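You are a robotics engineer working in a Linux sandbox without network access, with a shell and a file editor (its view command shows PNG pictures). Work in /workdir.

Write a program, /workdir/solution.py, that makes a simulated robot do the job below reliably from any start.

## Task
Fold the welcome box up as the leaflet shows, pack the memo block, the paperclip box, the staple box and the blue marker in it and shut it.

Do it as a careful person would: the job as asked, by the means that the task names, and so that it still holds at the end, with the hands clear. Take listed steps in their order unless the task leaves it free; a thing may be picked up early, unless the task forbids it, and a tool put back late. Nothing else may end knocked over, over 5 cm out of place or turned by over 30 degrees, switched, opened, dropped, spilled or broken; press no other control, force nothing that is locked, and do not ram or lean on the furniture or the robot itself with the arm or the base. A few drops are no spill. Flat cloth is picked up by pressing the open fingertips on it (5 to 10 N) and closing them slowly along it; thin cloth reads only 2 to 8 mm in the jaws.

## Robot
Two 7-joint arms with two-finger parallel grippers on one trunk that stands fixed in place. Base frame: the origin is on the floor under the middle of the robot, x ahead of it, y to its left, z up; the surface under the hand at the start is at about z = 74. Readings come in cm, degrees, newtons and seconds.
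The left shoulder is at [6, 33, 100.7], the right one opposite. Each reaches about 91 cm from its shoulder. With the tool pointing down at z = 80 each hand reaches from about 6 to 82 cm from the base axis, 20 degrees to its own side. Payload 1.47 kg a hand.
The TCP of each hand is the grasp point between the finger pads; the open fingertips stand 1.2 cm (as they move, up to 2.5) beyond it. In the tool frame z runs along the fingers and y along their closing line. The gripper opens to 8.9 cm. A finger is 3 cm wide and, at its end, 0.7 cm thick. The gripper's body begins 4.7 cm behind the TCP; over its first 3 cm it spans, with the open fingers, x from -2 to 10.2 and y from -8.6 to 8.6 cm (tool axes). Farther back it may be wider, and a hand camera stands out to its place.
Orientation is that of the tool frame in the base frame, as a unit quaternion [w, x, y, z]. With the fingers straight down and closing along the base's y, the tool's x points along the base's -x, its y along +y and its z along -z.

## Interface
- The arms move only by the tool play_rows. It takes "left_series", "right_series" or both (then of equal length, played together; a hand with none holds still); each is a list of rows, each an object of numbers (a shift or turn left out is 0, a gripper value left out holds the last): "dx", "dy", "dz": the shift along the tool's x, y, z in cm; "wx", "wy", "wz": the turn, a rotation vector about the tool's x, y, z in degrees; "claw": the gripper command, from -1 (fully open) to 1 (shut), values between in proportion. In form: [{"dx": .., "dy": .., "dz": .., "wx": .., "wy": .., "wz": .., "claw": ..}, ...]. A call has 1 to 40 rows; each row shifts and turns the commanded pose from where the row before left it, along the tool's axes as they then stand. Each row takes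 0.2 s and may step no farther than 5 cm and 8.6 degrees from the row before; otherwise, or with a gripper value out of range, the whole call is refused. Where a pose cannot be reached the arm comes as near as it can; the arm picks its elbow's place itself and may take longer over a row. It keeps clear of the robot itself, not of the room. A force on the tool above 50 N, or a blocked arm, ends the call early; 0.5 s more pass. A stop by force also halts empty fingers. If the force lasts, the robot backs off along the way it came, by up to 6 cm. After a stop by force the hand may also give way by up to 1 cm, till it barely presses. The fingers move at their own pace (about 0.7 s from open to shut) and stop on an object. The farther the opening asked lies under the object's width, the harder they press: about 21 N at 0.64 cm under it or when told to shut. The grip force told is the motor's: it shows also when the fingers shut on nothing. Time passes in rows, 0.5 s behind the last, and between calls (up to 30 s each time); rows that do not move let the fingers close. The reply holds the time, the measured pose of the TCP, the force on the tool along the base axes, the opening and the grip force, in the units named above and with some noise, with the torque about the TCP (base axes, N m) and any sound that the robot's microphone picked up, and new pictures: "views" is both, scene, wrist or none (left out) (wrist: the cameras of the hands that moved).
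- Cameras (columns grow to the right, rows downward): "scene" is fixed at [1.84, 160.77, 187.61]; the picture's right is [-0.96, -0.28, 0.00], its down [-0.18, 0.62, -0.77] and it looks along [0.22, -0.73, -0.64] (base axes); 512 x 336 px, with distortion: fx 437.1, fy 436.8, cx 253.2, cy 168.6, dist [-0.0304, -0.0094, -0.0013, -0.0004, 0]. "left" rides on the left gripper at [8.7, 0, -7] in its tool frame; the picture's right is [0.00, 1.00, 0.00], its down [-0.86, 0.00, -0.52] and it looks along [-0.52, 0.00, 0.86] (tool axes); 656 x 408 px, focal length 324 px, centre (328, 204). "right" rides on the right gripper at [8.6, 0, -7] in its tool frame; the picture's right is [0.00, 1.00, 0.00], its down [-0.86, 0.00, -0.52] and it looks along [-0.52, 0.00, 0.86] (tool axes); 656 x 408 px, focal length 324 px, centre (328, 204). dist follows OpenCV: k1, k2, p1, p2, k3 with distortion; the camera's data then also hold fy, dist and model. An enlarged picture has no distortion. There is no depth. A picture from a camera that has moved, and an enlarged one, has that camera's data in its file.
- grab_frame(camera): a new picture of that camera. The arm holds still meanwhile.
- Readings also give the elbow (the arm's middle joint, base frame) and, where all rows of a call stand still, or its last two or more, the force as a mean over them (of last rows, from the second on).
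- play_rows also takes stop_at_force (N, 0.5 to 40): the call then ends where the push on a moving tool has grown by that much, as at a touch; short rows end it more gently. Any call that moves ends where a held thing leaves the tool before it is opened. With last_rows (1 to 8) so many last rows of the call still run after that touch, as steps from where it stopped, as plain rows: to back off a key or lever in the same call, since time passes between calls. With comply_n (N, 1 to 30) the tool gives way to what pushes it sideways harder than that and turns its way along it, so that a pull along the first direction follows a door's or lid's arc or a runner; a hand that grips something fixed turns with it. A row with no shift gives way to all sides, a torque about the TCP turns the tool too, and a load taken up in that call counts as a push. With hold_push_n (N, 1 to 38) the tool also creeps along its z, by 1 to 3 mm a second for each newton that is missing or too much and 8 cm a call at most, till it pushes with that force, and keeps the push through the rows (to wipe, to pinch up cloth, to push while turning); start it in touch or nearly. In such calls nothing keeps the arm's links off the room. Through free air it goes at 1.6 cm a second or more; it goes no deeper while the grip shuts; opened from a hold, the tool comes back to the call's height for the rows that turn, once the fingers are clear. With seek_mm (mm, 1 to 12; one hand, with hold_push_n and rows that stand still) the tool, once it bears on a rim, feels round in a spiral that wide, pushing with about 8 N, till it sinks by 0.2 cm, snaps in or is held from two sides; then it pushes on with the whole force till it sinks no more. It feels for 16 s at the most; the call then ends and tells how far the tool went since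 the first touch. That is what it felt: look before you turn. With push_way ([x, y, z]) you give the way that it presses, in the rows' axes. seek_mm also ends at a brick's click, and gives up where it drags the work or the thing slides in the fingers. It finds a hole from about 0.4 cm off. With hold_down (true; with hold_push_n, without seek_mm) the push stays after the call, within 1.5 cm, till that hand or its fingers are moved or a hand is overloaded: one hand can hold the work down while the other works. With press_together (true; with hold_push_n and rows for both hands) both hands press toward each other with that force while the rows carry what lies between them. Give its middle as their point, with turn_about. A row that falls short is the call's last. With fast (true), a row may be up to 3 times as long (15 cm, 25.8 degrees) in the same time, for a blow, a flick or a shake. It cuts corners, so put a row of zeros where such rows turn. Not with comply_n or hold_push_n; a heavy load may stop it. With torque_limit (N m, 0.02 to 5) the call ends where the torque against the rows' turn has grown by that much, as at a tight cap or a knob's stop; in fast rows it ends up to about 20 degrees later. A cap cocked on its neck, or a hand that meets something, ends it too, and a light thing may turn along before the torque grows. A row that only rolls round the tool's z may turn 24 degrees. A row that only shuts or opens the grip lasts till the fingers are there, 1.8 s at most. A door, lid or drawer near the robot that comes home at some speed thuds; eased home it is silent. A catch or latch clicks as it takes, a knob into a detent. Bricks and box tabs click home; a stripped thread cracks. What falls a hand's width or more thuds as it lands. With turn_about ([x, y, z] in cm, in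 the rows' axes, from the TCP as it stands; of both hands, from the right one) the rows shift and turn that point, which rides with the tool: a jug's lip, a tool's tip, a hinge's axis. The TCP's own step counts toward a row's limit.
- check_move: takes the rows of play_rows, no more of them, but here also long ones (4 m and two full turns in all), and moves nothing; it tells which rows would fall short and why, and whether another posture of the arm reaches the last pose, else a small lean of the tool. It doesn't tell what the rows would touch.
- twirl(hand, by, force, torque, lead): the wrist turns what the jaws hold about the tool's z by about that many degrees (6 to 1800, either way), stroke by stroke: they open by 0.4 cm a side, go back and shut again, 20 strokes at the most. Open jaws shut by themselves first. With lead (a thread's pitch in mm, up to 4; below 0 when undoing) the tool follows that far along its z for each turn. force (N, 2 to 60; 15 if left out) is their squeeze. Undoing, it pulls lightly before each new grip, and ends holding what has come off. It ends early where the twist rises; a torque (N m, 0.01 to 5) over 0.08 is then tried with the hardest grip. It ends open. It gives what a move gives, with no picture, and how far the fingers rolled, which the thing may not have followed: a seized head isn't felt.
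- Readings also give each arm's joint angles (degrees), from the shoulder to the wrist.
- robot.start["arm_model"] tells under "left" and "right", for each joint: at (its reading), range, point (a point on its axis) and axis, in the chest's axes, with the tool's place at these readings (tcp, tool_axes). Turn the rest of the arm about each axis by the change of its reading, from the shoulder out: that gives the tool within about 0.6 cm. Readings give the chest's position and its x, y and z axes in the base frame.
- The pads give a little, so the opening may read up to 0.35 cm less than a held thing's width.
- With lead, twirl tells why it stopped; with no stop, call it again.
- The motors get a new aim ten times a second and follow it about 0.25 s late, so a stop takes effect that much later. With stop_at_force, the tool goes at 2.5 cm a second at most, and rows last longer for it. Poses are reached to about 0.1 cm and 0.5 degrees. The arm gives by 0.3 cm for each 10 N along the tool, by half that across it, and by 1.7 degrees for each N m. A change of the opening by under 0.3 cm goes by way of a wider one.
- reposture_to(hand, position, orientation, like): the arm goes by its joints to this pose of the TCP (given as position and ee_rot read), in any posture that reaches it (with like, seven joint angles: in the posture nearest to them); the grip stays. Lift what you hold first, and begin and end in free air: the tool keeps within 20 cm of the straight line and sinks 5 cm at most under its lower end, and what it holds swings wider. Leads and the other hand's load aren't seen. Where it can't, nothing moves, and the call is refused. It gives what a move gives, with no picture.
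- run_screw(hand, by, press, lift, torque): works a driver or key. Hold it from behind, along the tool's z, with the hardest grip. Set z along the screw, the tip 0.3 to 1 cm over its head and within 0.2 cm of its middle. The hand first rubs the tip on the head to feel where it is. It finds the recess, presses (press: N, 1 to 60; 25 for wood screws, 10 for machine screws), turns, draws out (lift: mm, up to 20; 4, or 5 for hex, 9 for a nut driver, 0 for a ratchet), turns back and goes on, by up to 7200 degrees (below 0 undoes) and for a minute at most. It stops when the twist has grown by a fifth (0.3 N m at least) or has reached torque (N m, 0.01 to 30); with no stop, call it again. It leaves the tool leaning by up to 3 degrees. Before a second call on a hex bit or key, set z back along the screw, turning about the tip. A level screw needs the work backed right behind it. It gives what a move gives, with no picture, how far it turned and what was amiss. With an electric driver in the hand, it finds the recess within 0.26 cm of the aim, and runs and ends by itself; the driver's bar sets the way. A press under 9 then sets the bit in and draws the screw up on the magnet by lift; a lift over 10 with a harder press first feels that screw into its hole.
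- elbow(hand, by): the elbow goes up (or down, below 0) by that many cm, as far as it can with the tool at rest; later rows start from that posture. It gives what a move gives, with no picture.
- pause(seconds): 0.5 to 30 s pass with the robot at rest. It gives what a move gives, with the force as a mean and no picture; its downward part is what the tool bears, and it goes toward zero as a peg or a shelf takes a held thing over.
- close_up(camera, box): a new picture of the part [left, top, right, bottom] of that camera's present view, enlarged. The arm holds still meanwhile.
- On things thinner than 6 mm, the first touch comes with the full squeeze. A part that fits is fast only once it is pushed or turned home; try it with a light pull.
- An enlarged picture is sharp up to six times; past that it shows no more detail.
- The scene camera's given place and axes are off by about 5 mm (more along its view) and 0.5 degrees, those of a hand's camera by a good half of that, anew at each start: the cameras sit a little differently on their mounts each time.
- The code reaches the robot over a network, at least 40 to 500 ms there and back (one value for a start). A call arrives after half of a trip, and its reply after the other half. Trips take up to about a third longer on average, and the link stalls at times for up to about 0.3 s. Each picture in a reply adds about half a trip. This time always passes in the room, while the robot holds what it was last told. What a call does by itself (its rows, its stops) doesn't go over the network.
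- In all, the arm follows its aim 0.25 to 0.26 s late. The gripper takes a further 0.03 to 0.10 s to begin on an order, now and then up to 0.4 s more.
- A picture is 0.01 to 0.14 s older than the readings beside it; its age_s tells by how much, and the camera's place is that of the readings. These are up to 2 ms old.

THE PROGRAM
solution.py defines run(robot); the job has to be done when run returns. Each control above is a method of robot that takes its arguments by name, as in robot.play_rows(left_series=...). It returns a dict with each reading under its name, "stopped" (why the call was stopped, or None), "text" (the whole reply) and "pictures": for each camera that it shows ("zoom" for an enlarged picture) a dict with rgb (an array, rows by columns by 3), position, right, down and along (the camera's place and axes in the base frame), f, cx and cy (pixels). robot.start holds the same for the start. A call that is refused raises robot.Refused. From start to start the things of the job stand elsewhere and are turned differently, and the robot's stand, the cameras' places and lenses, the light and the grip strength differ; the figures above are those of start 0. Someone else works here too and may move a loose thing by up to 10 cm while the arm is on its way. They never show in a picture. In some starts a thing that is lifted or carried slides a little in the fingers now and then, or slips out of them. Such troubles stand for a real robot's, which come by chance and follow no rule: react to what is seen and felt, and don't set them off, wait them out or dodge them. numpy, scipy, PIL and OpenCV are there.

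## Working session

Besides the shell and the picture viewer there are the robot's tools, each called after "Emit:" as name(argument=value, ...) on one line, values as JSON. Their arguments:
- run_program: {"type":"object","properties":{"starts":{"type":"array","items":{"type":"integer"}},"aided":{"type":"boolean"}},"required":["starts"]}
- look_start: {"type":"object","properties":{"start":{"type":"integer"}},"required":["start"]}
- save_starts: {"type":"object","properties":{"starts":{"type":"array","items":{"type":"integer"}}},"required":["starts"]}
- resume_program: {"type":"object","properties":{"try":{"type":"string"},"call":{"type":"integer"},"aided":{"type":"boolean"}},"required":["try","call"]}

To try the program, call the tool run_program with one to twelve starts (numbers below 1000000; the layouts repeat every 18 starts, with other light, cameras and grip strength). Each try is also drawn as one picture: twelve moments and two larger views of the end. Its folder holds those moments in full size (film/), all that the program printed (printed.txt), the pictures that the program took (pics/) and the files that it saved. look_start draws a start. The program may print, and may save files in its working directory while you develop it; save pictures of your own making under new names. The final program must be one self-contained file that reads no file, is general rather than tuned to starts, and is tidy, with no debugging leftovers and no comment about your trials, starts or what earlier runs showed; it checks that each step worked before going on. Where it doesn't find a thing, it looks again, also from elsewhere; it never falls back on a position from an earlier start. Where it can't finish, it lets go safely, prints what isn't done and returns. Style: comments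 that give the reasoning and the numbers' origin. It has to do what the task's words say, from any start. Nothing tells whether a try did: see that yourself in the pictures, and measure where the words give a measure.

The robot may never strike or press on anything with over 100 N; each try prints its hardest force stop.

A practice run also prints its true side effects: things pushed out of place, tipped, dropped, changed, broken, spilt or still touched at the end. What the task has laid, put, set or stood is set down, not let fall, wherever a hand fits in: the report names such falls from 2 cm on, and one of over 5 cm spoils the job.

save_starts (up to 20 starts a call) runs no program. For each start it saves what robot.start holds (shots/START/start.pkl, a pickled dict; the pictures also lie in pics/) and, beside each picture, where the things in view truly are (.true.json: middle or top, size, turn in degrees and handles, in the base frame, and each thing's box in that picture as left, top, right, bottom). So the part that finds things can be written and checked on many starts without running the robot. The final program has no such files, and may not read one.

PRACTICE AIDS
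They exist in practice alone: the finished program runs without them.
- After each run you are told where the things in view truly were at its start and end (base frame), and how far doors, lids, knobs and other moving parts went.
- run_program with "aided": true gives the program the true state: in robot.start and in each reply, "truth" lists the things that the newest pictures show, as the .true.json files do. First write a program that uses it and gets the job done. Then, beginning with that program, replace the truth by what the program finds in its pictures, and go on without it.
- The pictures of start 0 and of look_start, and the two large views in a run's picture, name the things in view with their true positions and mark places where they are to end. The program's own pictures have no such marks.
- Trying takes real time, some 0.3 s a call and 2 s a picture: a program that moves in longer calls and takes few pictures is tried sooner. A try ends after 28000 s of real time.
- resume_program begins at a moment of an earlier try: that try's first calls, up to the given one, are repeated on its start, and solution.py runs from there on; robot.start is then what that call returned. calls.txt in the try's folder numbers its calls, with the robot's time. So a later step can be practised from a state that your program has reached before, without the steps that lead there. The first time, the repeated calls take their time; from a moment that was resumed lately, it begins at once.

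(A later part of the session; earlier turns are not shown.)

View /workdir/v/a.png

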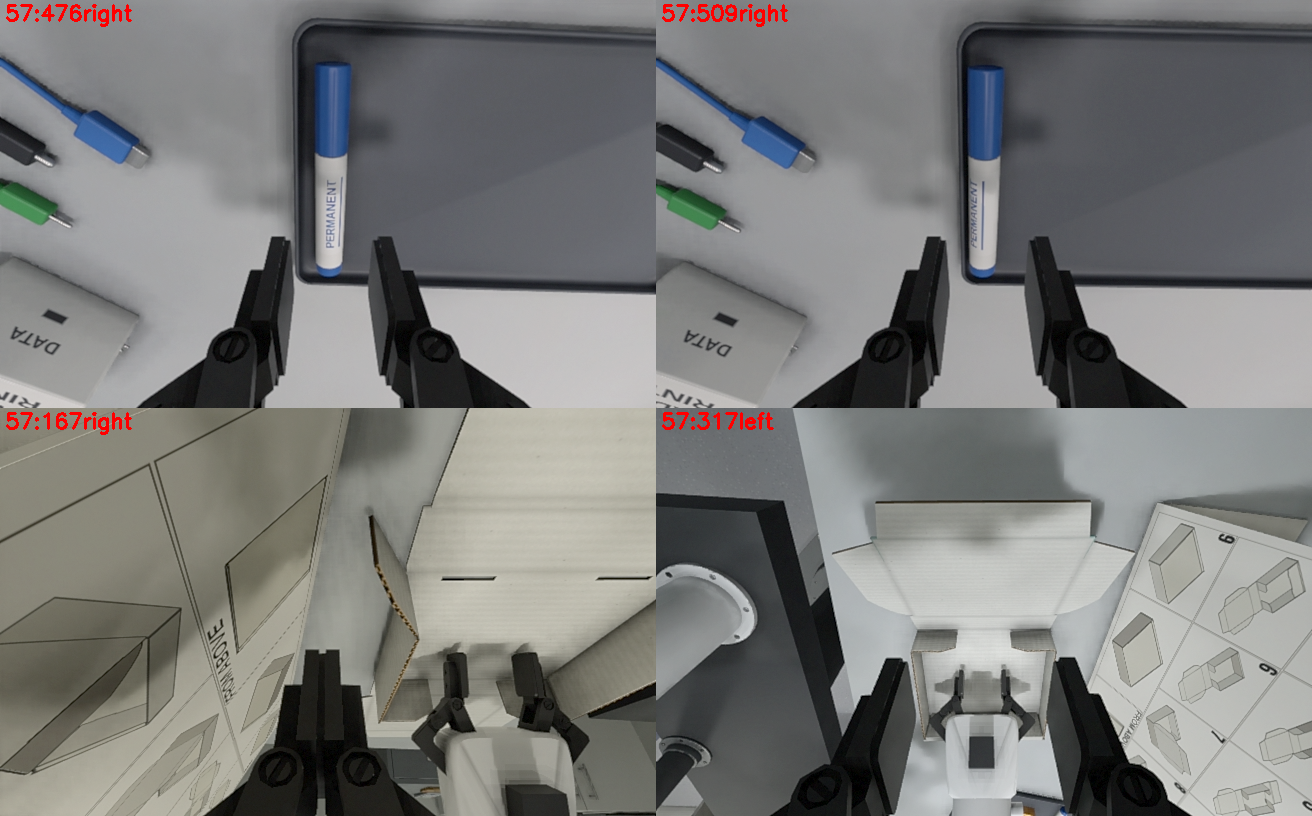

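```bash
cd /workdir && wc -l src/*.py && cat src/job.py
```

```text
   234 src/bench.py
   144 src/blank.py
    75 src/blank_old1.py
   122 src/dev.py
    40 src/dev_old1.py
    46 src/e1.py
    85 src/e2.py
    90 src/e3.py
   622 src/job.py
   510 src/job_old1.py
   502 src/job_old2.py
   545 src/job_old3.py
   591 src/job_old4.py
   619 src/job_old5.py
   355 src/motion.py
   264 src/motion_old1.py
   331 src/motion_old2.py
   192 src/sight.py
    78 src/things.py
  5445 total


# ---------------------------------------------------------------- the job
# A crease keeps only part of a bend, so each is bent well past its angle and held there a while.

SIDES = {-1: "near side", 1: "far side"}    # by the sign of u, which is also the side of the arm that folds it
AS_IT_LIES = np.zeros(1), np.zeros((1, 3))
SIDE_LEAN = 8       # the hand's lean at a side wall; more would bring the wrist up to the other shoulder
SIDE_STANDS = 82    # a wall that leans out farther lifts its ear into the way of the front wall's top
WING_CLEARS = 89    # folded less than 88 degrees, a wing's tip comes down on the side wall


class Job(Bench):
    def check(self, arm, name, expected, least):
        """Look at a crease that has been let go."""
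        self.box.angle[name] = expected
        self.see(arm)
        require(self.box.angle[name] >= least, f"the {name} stands at only {self.box.angle[name]:.0f} degrees")
        self.loose = []

    # ------------------------------------------------------------ walls

    @staticmethod
    def edge_pose(edge, inward, R0, opening):
        """The fingers side by side just off a flat panel's edge, one a little ahead; and their leading corners (tool axes)."""
        x = 1.5 * np.sign(inward @ R0[:, 0])
        y = (opening / 2 + 0.3) * np.sign(np.cross(UP, inward) @ R0[:, 1])
        a, b = vec(x, -y, tip_reach(opening)), vec(x, y, tip_reach(opening))
        R = rot_z(5) @ R0
        return (edge + R0 @ vec(0, -y, 0) - 0.7 * inward - R @ a, R, opening), a, b

    def pry(self, arm, edge, inward, R0, opening):
        """Get a purchase on a panel that lies flat.

        One finger presses on the cut edge and lifts it 1 cm by friction while the other stays on the
        table; that one then takes the edge over, and the first comes down beside it.
        """
        start, a, b = self.edge_pose(edge, inward, R0, opening)
        R = start[1]
        self.move(arm, raised(start, 4), raised(start, 0.4))
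        for _ in range(4):
            self.press(arm, -4 * UP, 5)
            if arm.force[2] > 2.5:
                break
        table = arm.pos[2]
        self.move(arm, *[(arm.pos + 0.05 * UP + 0.4 * inward, R, opening)] * 7, push=9 * inward)
        p, path = vec(*arm.p[:2], table + 0.05), []
        roll = np.degrees(0.98 / (opening + 0.6))
        for pivot, axis, angle, rows in ((b, UP, 0, 1), (b, inward, -roll, 6), (a, UP, -11, 6), (b, inward, roll, 3), (b, UP, 6, 3)):
            for _ in range(rows):
                turn = rot(axis, angle / rows)
                p, R = p + R @ pivot - turn @ R @ pivot, turn @ R
                path.append((p, R, opening))
        self.move(arm, *path, push=9 * inward)

    def swing_up(self, arm, name, edge, inward, R0, length, opening, force, lean):
        """Raise a wall to 46 degrees, pressing on its edge with `force`; the fingers lean so that it can't slip down.

        Gives its crease, the fingers' leading point (tool axes), and their pose for any angle of the wall.
        """
        def pose(angle, lean, reach=None):
            """At the edge, which lies 0.7 to 1.2 cm up the fingers, or on the wall's outside at `reach` from the crease."""
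            out, normal = -cos(angle) * inward + sin(angle) * UP, -sin(angle) * inward - cos(angle) * UP
            R = rot(np.cross(inward, UP), lean) @ R0
            p = crease + (reach or length) * out + CARD / 2 * normal
            if not reach:
                p += np.interp(angle, (35, 60), (0.7, 1.2)) * R[:, 2]
            return p - R @ tip, R, opening
        tip, begun = vec(1.5 * np.sign(inward @ R0[:, 0]), 0, tip_reach(opening)), self.box.angle[name]
        self.loose = borne_by(name) if name in SIDES.values() else [name]
        if length * sin(begun) < 1.2:
            self.pry(arm, edge, inward, R0, opening)
            crease = vec(*(arm.pos + arm.ori @ tip + length * inward)[:2], TABLE + CARD / 2)
            require(abs((crease - edge) @ inward - length) < 0.9, f"the fingers missed the {name}'s edge")
            angles = np.linspace(np.degrees(0.9 / length), 46, 14)
        else:
            # An earlier go has left the edge in the air.
            crease, angles = edge + length * inward + CARD / 2 * UP, np.r_[[min(begun, 46)] * 3, np.arange(begun, 46, 2.6)]
            p, R, _ = pose(angles[0], lean)
            self.move(arm, (p - inward + 4 * UP, R, opening), (p - inward, R, opening), (p, R, opening))
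        if begun < 40:
            ahead = (arm.p - arm.pos) @ inward * inward
            path = [pose(a, np.interp(length * sin(a), (0.9, 1.9), (0, lean))) for a in angles]
            self.move(arm, *[(p + ahead, R, w) for p, R, w in path], push=force * inward)
        return crease, tip, pose

    def side_work(self, arm):
        """A side wall's edge, the way inward from it, the tool's axes there, and poses that span the work."""
        inward, R0 = self.box.axes @ vec(-arm.side, 0, 0), self.tool(90 - 90 * arm.side)
        edge = self.box.at(arm.side * (HALF_U + WALL), 3.5 * arm.side)
        leaning = pose_for(edge + 1.5 * UP - inward, rot(np.cross(inward, UP), SIDE_LEAN) @ R0, 6.0)
        return edge, inward, R0, [self.edge_pose(edge, inward, R0, 6.0)[0], leaning, pose_for(edge + 7 * inward + 2.5 * UP, R0, 6.0)]

    def fold_sides(self):
        """The near wall comes first if it can be reached, as the far one is close to the leaflet; by it the box can then be moved."""
        while flat := [arm for arm in (self.right, self.left) if self.box.angle[SIDES[arm.side]] < SIDE_STANDS]:
            arm = flat[len(self.shunned) % len(flat)]
            paths = [self.side_work(arm)[3]] if len(flat) == 1 else []
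            self.steady(self.other(arm), (-arm.side, -6 * arm.side, 30), paths, 34, (-5 * arm.side, 0, 0))
            self.fold_side(arm, SIDES[arm.side])

    def fold_side(self, arm, name):
        """14 s at 147 degrees leave the wall upright."""
        poses = self.side_work(arm)[3]
        self.go(arm, raised(poses[0], 8), poses)
        edge, inward, R0, _ = self.side_work(arm)
        crease, tip, pose = self.swing_up(arm, name, edge, inward, R0, WALL, 6.0, 9, SIDE_LEAN)
        path = [pose(a, SIDE_LEAN) for a in (54, 61, 68)] + [pose(a, np.interp(a, (75, 100), (SIDE_LEAN, 0)), 3.9) for a in range(75, 146, 7)]
        self.move(arm, *path, pose(150, 0, 3.9))
        # The arm gives under the wall's push, so the angle is measured and made good.
        for _ in range(2):
            off = arm.pos + arm.ori @ tip - crease
            angle = np.degrees(np.arctan2(off[2], -off @ inward)) + 2.2
            self.shift(arm, 1.5 * (pose(147, 0, 3.9)[0] - pose(angle, 0, 3.9)[0]))
        self.rest(14)
        out = crease - 2.0 * inward + 4 * UP - R0 @ tip, R0, 6.0
        self.move(arm, *[pose(a, 0, 3.9) for a in (135, 120, 105, 90)], out, raised(out, 7))
        # The ears lag behind as the wall rises, and stay bent back.
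        self.box.angle.update(dict.fromkeys(borne_by(name), -22))
        self.check(arm, name, 88, SIDE_STANDS)

    # ------------------------------------------------------------ ears

    def ear_pose(self, su, sv, ease, u, v, opening):
        """The leading corner of the inner finger's pad, from the ear's crease (outward is positive).

        The hand leans outward along the wall; `ease` (0 to 1) sets it upright where the arm is cramped.
        """
        lean = 25 - 23 * ease
        R = self.tool(-90 * sv, -lean * sv, 7 * ease)
        point = self.box.at(su * (HALF_U + 0.2 + u), sv * (EAR_V + v), 2.55 + 1.5 * sin(lean))
        return pose_for(point, R, opening, x=-1.5, finger=np.sign(-su * self.box.axes[:, 0] @ R[:, 1]))

    def fold_ears(self, arm):
        """The left arm folds the back ears, the right arm those in front."""
        sv, end = arm.side, "back" if arm is self.left else "front"
        paths = [[self.ear_pose(su, sv, 0.7 * (su < 0 < sv), *at) for at in ((5.2, 3.5, 0), (-2.5, -3, 7))] for su in (-1, 1)]
        if arm is self.right:
            paths += [self.front_poses(), self.roll_poses()]
        self.steady(self.other(arm), (0, -3 * sv, 22), paths, 22)
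        for su, name in ((1, f"far {end} ear"), (-1, f"near {end} ear")):
            if self.box.angle[name] < 75:
                self.fold_ear(arm, name, su, sv)

    def fold_ear(self, arm, name, su, sv):
        """One finger sweeps the ear round; then the jaws squeeze it against its wall, which so takes no load."""
        def corner(*at):
            return self.ear_pose(su, sv, ease, *at)

        def pose(angle, opening):
            thick = np.interp(angle, (60, 90), (0.9, 0))
            return corner(-4.0 * sin(angle) + 0.15 * cos(angle) + thick, 4.0 * cos(angle) + 0.15 * sin(angle), opening)
        wide, tight = 7.0, 1.75
        ease = min((0, 0.35, 0.7, 1), key=lambda e: e + arm.rehearse([self.ear_pose(su, sv, e, 5.2, 3.5, 0)], *AS_IT_LIES)[0][0])
        self.go(arm, raised(corner(5.2, 3.5, 0), 7), [corner(5.2, 3.5, 0), pose(70, wide), pose(140, wide)])
        self.loose = [name]
        self.move(arm, raised(corner(5.2, 3.5, 0), 4), corner(5.2, 3.5, 0),
                  *[pose(a, np.interp(a, (0, 50), (0, wide))) for a in range(0, 141, 10)])
        self.move(arm, *[corner(0.15 - tight, -4.0, tight)] * 4, step=0.5)
        self.rest(2)
        self.grip(arm, wide)
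        # The ear springs back past the finger; a push outward sets it square.
        self.move(arm, corner(-0.25 - wide, -4.0, wide), *[corner(1.0 - wide, -4.0, wide)] * 2, step=0.7)
        self.shift(arm, 7 * UP)
        self.check(arm, name, 90, 75)

    # ------------------------------------------------------------ front wall

    def front_poses(self):
        box = self.box
        return [self.edge_pose(box.at(0, -INNER_END), box.axes[:, 1], self.tool(90), 4.5)[0],
                pose_for(box.at(0, -9, 3), self.tool(90, 16), 4.5)]

    def inner_finger(self, v, z, lean, opening):
        """The jaws across the front wall, with the tip of the inner finger's pad at (v, z)."""
        R = self.tool(180, lean)
        return pose_for(self.box.at(0, v, z), R, opening, finger=np.sign(self.box.axes[:, 1] @ R[:, 1]))

    def upright_pose(self, wall):
        """The inner finger behind the front wall's 10.5 cm strip while that stands at this angle."""
        return self.inner_finger(-HALF_V - 10.5 * cos(wall) - 0.8, 10.5 * sin(wall) - 1.35, np.interp(wall, (50, 85), (15, 40)), 6.5)

    def roll_pose(self, angle):
        """The inner finger on the inner wall, bent over by this angle; from 90 degrees on the outer one backs the front wall."""
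        top, lean = min(angle, 90), np.interp(angle, (0, 20, 40, 60, 90, 165), (50, 56, 50, 38, 22, 0))
        hinge = vec(-HALF_V + 0.7 * sin(top), 5.2 + 0.7 * cos(top))
        along, normal = vec(sin(angle), cos(angle)), vec(-cos(angle), sin(angle))
        v, z = hinge + 3.5 * along + 0.15 * normal
        if angle + lean < 90:
            # Here it is the finger's back, 0.7 cm from its pad, that touches.
            v, z = vec(v, z) + 0.7 * (along - vec(cos(lean), sin(lean)))
        return self.inner_finger(v, z, lean, 6.5 if angle < 70 else (v + 9.3) / cos(lean) + np.interp(angle, (90, 135), (0.7, 0)))

    def roll_poses(self):
        return [self.upright_pose(30), *map(self.roll_pose, (0, 20, 60, 150)), self.inner_finger(-6.3, CARD, 0, 3)]

    def fold_front(self):
        box, arm = self.box, self.right
        self.steady(self.left, (0, 3, 22), [self.front_poses(), self.roll_poses()] if not self.held else [], 30, (0, 5, 0))
        if box.angle["front wall"] < 30:
            self.raise_front()
        self.go(arm, raised(self.upright_pose(30), 9), self.roll_poses())
        require(box.angle["front wall"] >= 30, "the front wall hasn't stayed up")
        self.roll_front()
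        self.latch_front()
        # The front wall now clamps the ears, and they hold the side walls square.
        self.locked = {"front wall": 90, "wall top": 93, "inner wall": 87, **dict.fromkeys(
            ("near side", "far side", "near front ear", "far front ear"), 90)}

    def raise_front(self):
        """Bring the front wall up against the ears; it springs back to about 47 degrees."""
        box, arm = self.box, self.right
        self.go(arm, raised(self.front_poses()[0], 8), self.front_poses())
        inward = box.axes[:, 1]
        pose = self.swing_up(arm, "front wall", box.at(0, -INNER_END), inward, self.tool(90), 10.5, 4.5, 3.5, 16)[2]
        self.move(arm, *[pose(a, 16) for a in (50, 55, 60, 65, 70)], *[pose(a, 16, 8.5) for a in (76, 82, 88, 94)])
        self.rest(5)
        self.shift(arm, -10 * inward, step=1.5)
        self.shift(arm, 6 * UP)
        box.angle["front wall"] = 47

    def roll_front(self):
        """Set the wall upright and roll its upper part over the ears, down into the box."""
        box, arm = self.box, self.right
        self.loose = borne_by("front wall")
        if box.angle["wall top"] > 15:
            # An earlier go has left a hook that leans outward, and lower than the straight strip.
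            p, R, opening = self.roll_pose(60)
            self.move(arm, (p - 9 * box.axes[:, 1], R, opening), step=2)
            self.move(arm, *map(self.roll_pose, (60, 75, 90)), step=0.4, turn=3)
        else:
            self.move(arm, self.upright_pose(30))
            self.move(arm, *map(self.upright_pose, range(35, 86, 5)), self.roll_pose(0), step=1)
            self.move(arm, *map(self.roll_pose, (10, 20, 30, 40, 50, 60, 75, 90)), step=0.4, turn=3)
        # This is what the strip would spring back to if it were let go before it is latched.
        box.angle.update({"front wall": 52, "wall top": 45, "inner wall": 15})
        self.move(arm, *map(self.roll_pose, (105, 120, 135, 150)), step=0.3, turn=2)

    def latch_front(self):
        """Pinch the two layers together, then press on the rim till both tabs click into their slots."""
        def jaws(width, z=0.45):
            return self.inner_finger(-9.3 + width, z, 0, width)
        arm, R = self.right, self.tool(180)
        self.move(arm, jaws(3.1, 1.2), jaws(3.1), step=0.3, turn=3)
        self.move(arm, *[jaws(width) for width in (2.6, 2.2, 1.8, 1.4, 1.0) for _ in range(3)])
        self.pinch(arm, "inner wall")
        rim = vec(*arm.pos[:2], TABLE + RIM)
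        self.grip(arm, 2.5)
        self.move(arm, pose_for(rim + UP, R, 2.5), *[pose_for(rim + UP, R, 0)] * 3)
        for u in (0, -5.3, 5.3):
            if self.heard.count("click") < 2:
                self.move(arm, *[pose_for(rim + self.box.axes @ vec(u, 0, z), R, 0) for z in (1, 0.4)])
< truncated lines 274-352 >
..., vec(s * (WING_U + 2.2), 28.4, CARD / 2), CARD)[:2] + (opening,)

        def squeeze(fold):
            """One finger on the wing's outside, r from its crease; at the end the other backs the lid."""
            r = np.interp(fold, (75, 125), (2.7, 3.4))
            inward, depth = -r * cos(fold) - 0.15 * sin(fold), r * sin(fold) - 0.15 * cos(fold)
            opening = depth + np.interp(fold, (100, 135, 163), (2.5, 0.25, -0.25))
            return self.on_panel(box, "lid", s, 33, vec(s * (WING_U - inward), 28.3, CARD / 2 + depth), opening, finger=1)

        def poses():
            return [backed(twist(begun, 7.5), 9), twist(begun, 7.5), twist(60), twist(125), twist(60), squeeze(50), squeeze(163)]
        box, arm, name = self.box, self.left, "far wing" if s > 0 else "near wing"
        begun = box.angle[name]
        if begun >= WING_CLEARS:
            return
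        self.steady(self.right, spot, [poses()], 30 if spot is IN_MIDDLE else 20)
        self.go(arm, poses()[0], poses()[1:])
        self.loose = [name]
        self.move(arm, backed(twist(begun, 7.5), 8), twist(begun, 7.5), step=2)
        self.pinch(arm, name)
        self.move(arm, *map(twist, np.arange(begun, 127, 5)))
        self.rest(2)
        self.move(arm, *map(twist, range(125, 69, -5)))
        self.grip(arm, 2.5)
        self.move(arm, backed(twist(70, 2.5), 5), step=1.5)
        self.move(arm, backed(squeeze(50), 5), squeeze(50), step=2)
        self.move(arm, *map(squeeze, np.linspace(50, 163, 13)[1:]), squeeze(163), step=0.4)
        self.rest(8)
        self.move(arm, *map(squeeze, range(150, 74, -15)), step=0.5)
        self.move(arm, backed(squeeze(75), 7), step=2)
        self.leave(arm)
        self.loose = ["back wall", name]
        self.check(arm, name, 98, WING_CLEARS)

    def fold_flap(self):
        """8 s at 128 degrees leave 75; the rest is done as the flap is tucked in."""
        def pose(fold, opening=0.0):
            return self.flap_pose(box.angle["back wall"], box.angle["lid"], fold, opening)

        def poses():
            return [backed(pose(begun, 7.5), 8), pose(begun, 7.5), pose(60), pose(128)]
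        box, arm = self.box, self.left
        begun = box.angle["flap"]
        if begun >= 65:
            return
        self.steady(self.right, ON_RIM, [poses()], 20)
        self.go(arm, poses()[0], poses()[1:])
        self.loose = ["flap"]
        self.move(arm, pose(begun, 7.5), step=2)
        self.pinch(arm, "flap")
        self.move(arm, *map(pose, np.linspace(begun, 128, 33)))
        self.rest(8)
        self.move(arm, *map(pose, range(128, 74, -4)))
        self.grip(arm, 4)
        self.move(arm, backed(arm.pose, 6))
        self.leave(arm)
        self.check(arm, "flap", 75, 65)

    # ------------------------------------------------------------ packing

    def grasp_pose(self, item, centre, yaw, opening):
        """Upright on a thing; shut, the fingertips are 0.25 cm above the tray's floor.

        The camera is on the side away from the shoulder, where the last joint has room both ways.
        """
        ways = [rot_z(yaw + 90 * item.across + side) @ DOWN for side in (-90, 90)]
        R = max(ways, key=lambda R: R[:, 0] @ rot_z(-45) @ (centre - self.right.shoulder))
        return pose_for(centre + 0.65 * UP, R, item.span)[0], R, opening

    def place_pose(self, item):
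        return self.grasp_pose(item, self.box.at(*item.spot[:2]), self.box.yaw + item.spot[2], 0)

    def in_place(self, item):
        """Whether a thing lies in the box, clear of where the wings (from u = 8.5) and the flap (from v = -7.4) come down."""
        u, v, _ = self.box.local(item.edges(None)[0]).T
        return abs(u).max() < 8.3 and -7.2 < v.min() and v.max() < HALF_V

    def ready_to_pack(self, items):
        self.bring(self.right, [self.place_pose(item) for item in items])
        self.leave(self.right)
        self.see(self.right)

    def find(self, item):
        """Look for a thing from where the hand is, then all round from over the tray's side and over the box."""
        def seen():
            return item.find(self.look(arm), (tray + self.box.centre) / 2, np.linalg.norm(tray - self.box.centre) / 2 + 25)
        # The tray stands 35 to 50 cm from the blank's base, beyond its front end.
        arm, tray = self.right, self.home.at(0, -45)
        if seen():
            return
        for point, roll in product((self.home.at(0, -32, 31), self.box.at(0, -6, 31)), (0, 120, -120)):
            if not self.aloft(arm):
                self.move(arm, arm.upright_at(arm.handy(point)))
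            self.reposture(arm, arm.handy(point), roll)
            if seen():
                return
        raise Failed(f"the {item.name} is nowhere to be seen")

    def hover_over(self, item):
        """Stand over a thing and see it from there; gives the pose to grasp it in."""
        arm = self.right
        for _ in range(3):
            centre, yaw = item.centre, item.yaw
            p, R, opening = grasp = self.grasp_pose(item, centre, yaw, item.span + 1.3)
            via = arm.handy(p + 28 * UP)
            self.move(arm, arm.upright_at(via))
            self.travel(arm, via, raised(grasp, 8), [grasp])
            require(item.find(self.look(arm), centre, 14), f"the {item.name} isn't where it was")
            turn = wrap(2 * (item.yaw - yaw)) / 2
            if np.linalg.norm(item.centre - centre) < 2 and abs(turn) < 20:
                return p + item.centre - centre, rot_z(turn) @ R, opening
        raise Failed(f"the pictures of the {item.name} disagree")

    def swing(self, arm, place):
        """The way to above a place in the box: low, but over the walls, and first away from the leaflet.

        The hand turns the way that keeps the last joint off its end.
        """
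        def roll(p, R):
            return wrap(heading(R) + 180 - arm.bearing(p))
        turn = roll(*place[:2]) - roll(arm.p, arm.R) + arm.bearing(place[0]) - arm.bearing(arm.p)
        way, u, path = place[0] - arm.p, self.box.axes[:, 0], []
        early = min(0, way @ u) * u
        for s in np.linspace(0, 1, 21):
            p = arm.p + min(1, s / 0.3) * early + s * (way - early)
            # Half the box and half the marker come to 16.6 cm.
            p[2] = place[0][2] + (6.5 if abs(self.box.local(p)[:2]).max() < 18.5 else 3)
            path.append((p, rot_z(s * turn) @ arm.R, place[2]))
        return path

    def pack(self, item):
        def bear(*path):
            require(self.move(arm, *path, step=2, carrying=True) and arm.width > item.span - 0.5, f"the {item.name} slipped from the fingers")
        arm = self.right
        self.find(item)
        if self.in_place(item):
            return
        grasp = self.hover_over(item)
        if self.in_place(item):
            return
        self.move(arm, raised(grasp, 6))
        # A finger that lands on something stops the hand; the jaws may still reach the thing from there.
        if not self.move(arm, grasp, step=0.4, stop_at_force=4):
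            self.shift(arm, 0.5 * UP)
        self.grip(arm, 0)
        require(abs(arm.width - item.span) < 0.5, f"the fingers missed the {item.name}")
        bear(*self.swing(arm, self.place_pose(item)))
        # The box is loose and may have been moved meanwhile.
        self.follow([self.look(self.left)])
        place = self.place_pose(item)
        bear(raised(place, 6.5), raised(place, 2.5))
        # The thing may have slid in the fingers, so it is set down by feel.
        self.move(arm, raised(place, -0.3), step=0.15, stop_at_force=3, carrying=True)
        self.grip(arm, item.span + 0.8)
        self.shift(arm, 10 * UP)
        require(item.find(self.look(arm), self.box.centre, 14) and self.in_place(item), f"the {item.name} doesn't lie in its place")

    def pack_all(self, items):
        """Pack what isn't in the box. A thing that gave trouble twice comes last, as a neighbour may be in its way."""
        for item in sorted(items, key=lambda item: item.troubles // 2):
            item.troubles += 1
            self.pack(item)
            item.troubles -= 1

    # ------------------------------------------------------------ shutting

    def push_pose(self, wall, lid, r=2.3, off=0.0):
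        """The shut fingers on the lid's outside, r from its hinge; their slant keeps the hand off the table and the lid."""
        F, t = self.box.posed({"back wall": wall, "lid": lid}).frame("lid")
        slant = np.interp(wall + lid, (40, 62, 118, 180), (25, 40, 60, 105))
        R = self.tool(180, wall + lid - slant - 90)
        return pose_for(t + F @ vec(0, LID_START + r, -off - 0.65 * abs(cos(slant))), R, 0)

    def tuck_pose(self, lid, flap):
        """One fingertip on the lid and one on the flap, either side of their crease."""
        box = self.box.posed({"back wall": 87, "lid": lid, "flap": flap})
        (F, t), (G, s) = box.frame("lid"), box.frame("flap")
        upper, lower = t + F @ vec(0, LID_END - 2.6, 0), s + G @ vec(0, LID_END + 2.2, 0)
        x, y = box.axes[:, 0], unit(upper - lower)
        return pose_for((upper + lower) / 2, np.c_[x, -y, -np.cross(x, y)], np.linalg.norm(upper - lower))

    def shut(self, items):
        box, arm = self.box, self.right
        if box.angle["back wall"] < 60:
            for s in (1, -1):
                self.fold_wing(s, ON_RIM)
            stages = self.reach_under_lid()
            try:
                self.push_lid(stages)
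                self.tuck()
            except Failed as trouble:
                self.let_go(trouble)
        else:
            self.go(arm, self.lid_pose(11), [self.lid_pose(5.5)])
            self.move(arm, self.lid_pose(5.5), step=0.4, stop_at_force=15)
        self.lift(arm)
        for each in self.arms:
            self.leave(each)
        # An open box has all the edges of a shut one, but its contents show. The lid's green band may pass for one thing.
        view = self.look(arm)
        if sum(item.find(view, box.centre, 10) for item in items) > 1:
            box.angle.update({"back wall": 42, "lid": 14})
            self.loose = ["lid", "far wing", "near wing"]
        else:
            box.angle.update({"back wall": 88, "lid": 91, "flap": 88})
            self.loose = ["lid"]
        self.see(arm)
        require(box.angle["back wall"] + box.angle["lid"] >= 175, "the lid isn't down")

    def reach_under_lid(self):
        """Bring the left hand under the lid's far end. Gives the stages of the push: back wall, lid and r."""
        def start():
            return min(box.angle["back wall"], 40), min(box.angle["lid"], 0), 15.5

        def poses():
            return [backed(self.push_pose(*start(), 2), 7), self.push_pose(50, 12), self.push_pose(88, 28), self.push_pose(89, 86)]
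        box, arm = self.box, self.left
        self.steady(self.right, ON_RIM, [poses()], 20)
        self.go(arm, raised(poses()[0], 12), poses())
        self.move(arm, poses()[0], self.push_pose(*start(), 2), step=2)
        # The lid's angle runs ahead by about 10 degrees, as the finger gives.
        return [start(), (47, 17, 15.5), (52, 12, 2.3), (88, 28, 2.3), (89, 42, 2.3), (89, 52, 2.3), (89, 60, 2.3)]

    def push_lid(self, stages):
        """The left hand lifts the lid by its far end, slides down to its hinge, and pushes it over to 140 degrees in all."""
        for before, after in pairwise(stages):
            path = [self.push_pose(*stage) for stage in np.linspace(before, after, 7)[1:]]
            self.move(self.left, *path, step=0.4 if before[2] < 3 else 1, turn=4)
            # The creases push back with up to 8 N; a wing that lands on a wall, with 15.
            require(np.linalg.norm(self.left.force) < 12, "the lid has jammed")

    def lid_pose(self, z):
        """The right hand's inner finger on the lid near its front edge."""
        R = self.tool(180, 12)
        return pose_for(self.box.at(0, -5.6, z), R, 6, finger=np.sign(R[2, 1]))

    def tuck(self):
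        """The right hand bends the flap in behind the front wall while both hands bring the lid down."""
        left, right, front = self.left, self.right, -self.box.axes[:, 1]
        start, off = self.tuck_pose(57, 70), backed(right.pose, 3)
        self.held = None
        self.move(right, off, (off[0] + 5 * front + 3 * UP, self.tool(180, 30), start[2]),
                  (backed(start, 5)[0] + 5 * front, self.tool(180, 15), start[2]), backed(start, 4))
        self.move(right, start, *[self.tuck_pose(62, flap) for flap in (80, 90, 100, 110, 118)], step=0.4)
        for lid in (68, 74, 79, 82.5):
            self.move(left, self.push_pose(89, lid + 3), step=0.4, turn=3)
            self.move(right, self.tuck_pose(lid, 118), step=0.4, turn=3)
            require(np.linalg.norm(right.force) < 15, "the flap has jammed")
        # The flap's edge is behind the rim now, and the finger in front of it makes way.
        self.move(right, self.lid_pose(7.9), step=0.4, turn=3)
        self.move(left, self.push_pose(90, 92), step=0.4, turn=3)
        self.move(right, self.lid_pose(5.5), step=0.4)
        self.shift(left, 5 * UP, step=1)
        self.shift(right, 5 * UP, step=1)

    # ------------------------------------------------------------ the whole

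    def attempt(self, step, *arguments):
        """Do a step, in up to eight goes. Before a new go both hands draw back and the box is looked for anew."""
        self.shunned = []
        for go in range(8):
            try:
                if go and self.home:
                    self.survey(14, 30)
                step(*arguments)
                self.loose = []
                return True
            except (Failed, self.robot.Refused) as trouble:
                if isinstance(trouble, OutOfReach):
                    self.shunned.append(self.box.posed())
                self.let_go(trouble)
        return False

    def plan(self):
        """The leaflet's steps in their order. Checking only acts on what has been shifted since it was packed."""
        items = packing_list()
        return [("find the blank", self.calibrate), ("fold the side walls", self.fold_sides),
                ("fold the back ears", self.fold_ears, self.left), ("fold the front ears", self.fold_ears, self.right),
                ("fold the front wall", self.fold_front), ("raise the back wall", self.raise_back),
                ("fold the far wing", self.fold_wing, 1), ("fold the near wing", self.fold_wing, -1),
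                ("fold the flap", self.fold_flap), ("set the box for packing", self.ready_to_pack, items),
                ("pack the four things", self.pack_all, items), ("check them", self.pack_all, items), ("shut the box", self.shut, items)]


def run(robot):
    job = Job(robot)
    plan = job.plan()
    for i, (_, *step) in enumerate(plan):
        if not job.attempt(*step):
            print("Not done: " + "; ".join(title for title, *_ in plan[i:]) + ".")
            return
    print("The box is folded, packed and shut.")
```

```bash
cd /workdir && sed -n 270,356p src/job.py; cat src/things.py
```

```text
        def tipped(pose):
            edge, tilt = box.at(0, -HALF_V - CARD / 2), rot(box.axes[:, 0], 12)
            return edge + tilt @ (pose[0] - edge), tilt @ pose[1], pose[2]

        def at_flap():
            # The back wall and the lid each sag by 2 degrees. The hand comes 18 degrees steeper, to clear the table.
            return tipped(self.flap_pose(wall - 2, -2, 18, 6.0))
        box, arm, holder, wall = self.box, self.left, self.right, self.box.angle["back wall"]
        self.leave(arm)
        self.hop(holder, grasp())
        self.move(holder, raised(grasp(), 6), grasp())
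        self.pinch(holder, "front wall")
        path = [backed(self.flap_pose(8, 0, 18), 7), *[self.flap_pose(a, 14, 0) for a in (4, 45, 88)]]
        self.carry(holder, self.best_place(holder, [holder.pose, self.hold_pose(holder, *IN_MIDDLE)], [path]))
        self.go(arm, raised(backed(at_flap(), 7), 6), [backed(at_flap(), 6), at_flap(), self.flap_pose(45, 14, 0)])
        level = holder.pose
        require(self.move(holder, tipped(level), turn=2, carrying=True), "the box slipped from the fingers")
        self.move(arm, backed(at_flap(), 6))
        self.move(arm, at_flap(), step=2)
        self.grip(arm, 2)
        self.move(holder, level, turn=2)
        self.grip(holder, 4)
        self.move(arm, self.flap_pose(wall + 4, 20, 4, 2.0), step=1)
        self.pinch(arm, "flap")

    def raise_back(self):
        """Pull the lid up by its flap, keeping it taut so that the bend goes into the back wall's crease and not the lid's."""
        box, arm, holder = self.box, self.left, self.right
        if box.angle["back wall"] >= 25:
            return
        self.take_flap()
        self.loose = ["back wall"]
        # The box hangs by its flap now, so no picture is fitted until it is pressed flat again.
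        pose = self.hold_pose(holder, *IN_MIDDLE)
        self.leave(holder)
        self.travel(holder, self.station(holder), raised(pose, 8), [pose])
        self.hold(holder, IN_MIDDLE, 30)
        for low, high in pairwise(np.linspace(box.angle["back wall"] + 4, 88, 4)):
            first = self.flap_pose(low, 14, 0)
            slack = (first[0] - arm.p) @ first[1][:, 2]
            path = [backed(self.flap_pose(a, 14, 0), slack) for a in np.linspace(low, high, 13)]
            require(self.move(arm, *path, push=-8 * arm.R[:, 2], carrying=True), "the flap slipped from the fingers")
        self.rest(8)
        self.move(arm, *[self.flap_pose(wall, lid, 0) for wall, lid in np.linspace((86, 12), (54, 4), 10)])
        self.grip(arm, 5)
        self.move(arm, backed(arm.pose, 6))
        self.leave(arm)
        box.angle["lid"] = -1.1
        self.check(arm, "back wall", 37, 25)

    @staticmethod
    def on_panel(box, name, s, slant, point, opening, finger=0):
        """The fingers along a panel, pointing at the lid's hinge and slanting toward its middle from side s."""
        F, t = box.frame(name)
        z, x = vec(-s * sin(slant), -cos(slant), 0), vec(-s * cos(slant), sin(slant), 0)
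        R = F @ np.c_[x, np.cross(z, x), z]
        return pose_for(t + F @ point, R, opening, x=1.5, finger=finger * np.sign(R[:, 1] @ F[:, 2]))

    def fold_wing(self, s, spot=IN_MIDDLE):
        """Twist the wing up between the fingers; then, as the hand has no room for more, squeeze it onto the lid."""
        def twist(fold, opening=0.0):
            return self.on_panel(box.posed({name: fold}), name, s, 22, vec(s * (WING_U + 2.2), 28.4, CARD / 2), CARD)[:2] + (opening,)

        def squeeze(fold):
            """One finger on the wing's outside, r from its crease; at the end the other backs the lid."""
            r = np.interp(fold, (75, 125), (2.7, 3.4))
            inward, depth = -r * cos(fold) - 0.15 * sin(fold), r * sin(fold) - 0.15 * cos(fold)
            opening = depth + np.interp(fold, (100, 135, 163), (2.5, 0.25, -0.25))
            return self.on_panel(box, "lid", s, 33, vec(s * (WING_U - inward), 28.3, CARD / 2 + depth), opening, finger=1)

        def poses():
            return [backed(twist(begun, 7.5), 9), twist(begun, 7.5), twist(60), twist(125), twist(60), squeeze(50), squeeze(163)]
        box, arm, name = self.box, self.left, "far wing" if s > 0 else "near wing"
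        begun = box.angle[name]
        if begun >= WING_CLEARS:
            return
        self.steady(self.right, spot, [poses()], 30 if spot is IN_MIDDLE else 20)
        self.go(arm, poses()[0], poses()[1:])
        self.loose = [name]
        self.move(arm, backed(twist(begun, 7.5), 8), twist(begun, 7.5), step=2)
        self.pinch(arm, name)
        self.move(arm, *map(twist, np.arange(begun, 127, 5)))
        self.rest(2)
        self.move(arm, *map(twist, range(125, 69, -5)))
        self.grip(arm, 2.5)
        self.move(arm, backed(twist(70, 2.5), 5), step=1.5)
        self.move(arm, backed(squeeze(50), 5), squeeze(50), step=2)


# ---------------------------------------------------------------- the things to pack

class Item:
    """A thing lying flat, its long side along `yaw`.

    `patches` are the stretches of its length that bear its hue, `spot` is its place (u, v, turn) in
    the box, and `across` tells whether it is gripped across its length there.
    """

    def __init__(self, name, size, hue, palest, patches, spot, across):
        self.name, (self.length, self.breadth, self.height) = name, size
        self.hue, self.palest, self.patches, self.spot, self.across = hue, palest, patches, spot, across
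        self.span = self.breadth if across else self.length
        self.centre, self.yaw, self.troubles = None, 0.0, 0

    def colour(self, view):
        """How much each pixel looks like this thing, from 0 to 1."""
        hue, saturation, value = cv2.split(cv2.cvtColor(blurred(view.rgb, 1) / 255, cv2.COLOR_RGB2HSV))
        return np.float32(np.clip((24 - abs(wrap(hue - self.hue))) / 6, 0, 1) * np.clip((saturation - self.palest) / 0.1, 0, 1)
                          * (value > 0.08) * view.clear)

    def pattern(self, yaw, x, y):
        """Weights for the colour around the middle: for it on the thing, against it next to the thing."""
        along, across = x * cos(yaw) + y * sin(yaw), abs(y * cos(yaw) - x * sin(yaw))
        out = np.min([np.maximum(np.maximum(low - along, along - high), across - self.breadth / 2) for low, high in self.patches], 0)
        # White labels cover the middle of the boxes, so the border counts most.
        on, off = (out < 0) * np.where(out > -0.7, 1, 0.2), (out > 0.3) & (out < 1.8)
        return np.float32(on / on.sum() - off / off.sum())

    def edges(self, eye, names=None):
        """The outline of the top; for the round marker, of the cut through its axis."""
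        z = CARD + self.height / len(self.patches)
        lines = [[(t * self.length / 2, s * self.breadth / 2, z), (1, 0, 0)] for s in (-1, 1) for t in np.linspace(-0.95, 0.95, 40)]
        lines += [[(s * self.length / 2, t * self.breadth / 2, z), (0, 1, 0)] for s in (-1, 1) for t in np.linspace(-0.9, 0.9, round(5 * self.breadth))]
        points, ways = (np.array(lines) @ rot_z(self.yaw).T).swapaxes(0, 1)
        return self.centre + points, ways, None

    def find(self, view, near, reach):
        """Look within `reach` of a point on the table; tells whether the thing is there.

        The picture is laid flat at half the thing's height, where its top and sides stand out alike on both ends.
        """
        cell = 0.25
        y, x = np.mgrid[-reach - 8:reach + 8:cell, -reach - 8:reach + 8:cell]
        pixels = np.float32(view.project(near + np.dstack([x, y, 0 * x + CARD + self.height / 2]))[0])
        flat = cv2.remap(self.colour(view), pixels, None, cv2.INTER_LINEAR)
        yaws, around = np.arange(0, 180 * len(self.patches), 4), np.mgrid[-9:9.1:cell, -9:9.1:cell]
        score = np.array([cv2.filter2D(flat, -1, self.pattern(yaw, around[1], around[0])) for yaw in yaws]) * (np.hypot(x, y) < reach)
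        k, i, j = np.unravel_index(score.argmax(), score.shape)
        # Under glare a thing still scores 0.35; other things of its colour score under 0.2.
        if score.max() < 0.25:
            return False
        # The marker's cap fits either way round; the edges of its barrel tell which.
        fits, cap = [], np.mean(self.patches[-1]) * rot_z(yaws[k])[:, 0]
        for flip in range(len(self.patches)):
            trial = copy.copy(self)
            trial.centre, trial.yaw = near + vec(x[i, j], y[i, j], 0) + 2 * flip * cap, yaws[k] + 180 * flip
            search([view], trial, 0.6, 5, 0.1)
            fits.append((support([view], trial)[1] - 0.2 * flip, trial))
        share, best = max(fits, key=lambda pair: pair[0])
        self.dbg = score.max(), share
        # The thing shows 85 % of its outline or more; a plug of its colour, up to 55 %.
        if share > 0.65:
            self.centre, self.yaw = best.centre, best.yaw
        return share > 0.65


def packing_list():
    """Sizes, hues and least saturations as measured in the pictures; the card has nearly the memo block's hue.

    The places keep 2 cm from the walls where the wings and the flap come down, and leave room for the fingers.
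    """
    return [Item("memo block", (7.6, 5.1, 1.8), 33, 0.25, [(-3.8, 3.8)], (0, -1.6, 90), True),
            Item("paperclip box", (6.0, 4.0, 2.0), 0, 0.14, [(-3.0, 3.0)], (-5.3, -2.0, 90), False),
            Item("staple box", (6.6, 3.6, 1.8), 138, 0.12, [(-3.3, 3.3)], (5.1, -1.8, 90), False),
            Item("blue marker", (13.6, 1.8, 1.8), 218, 0.25, [(-6.8, -6.0), (2.2, 6.8)], (0, 5.2, 0), True)]
```

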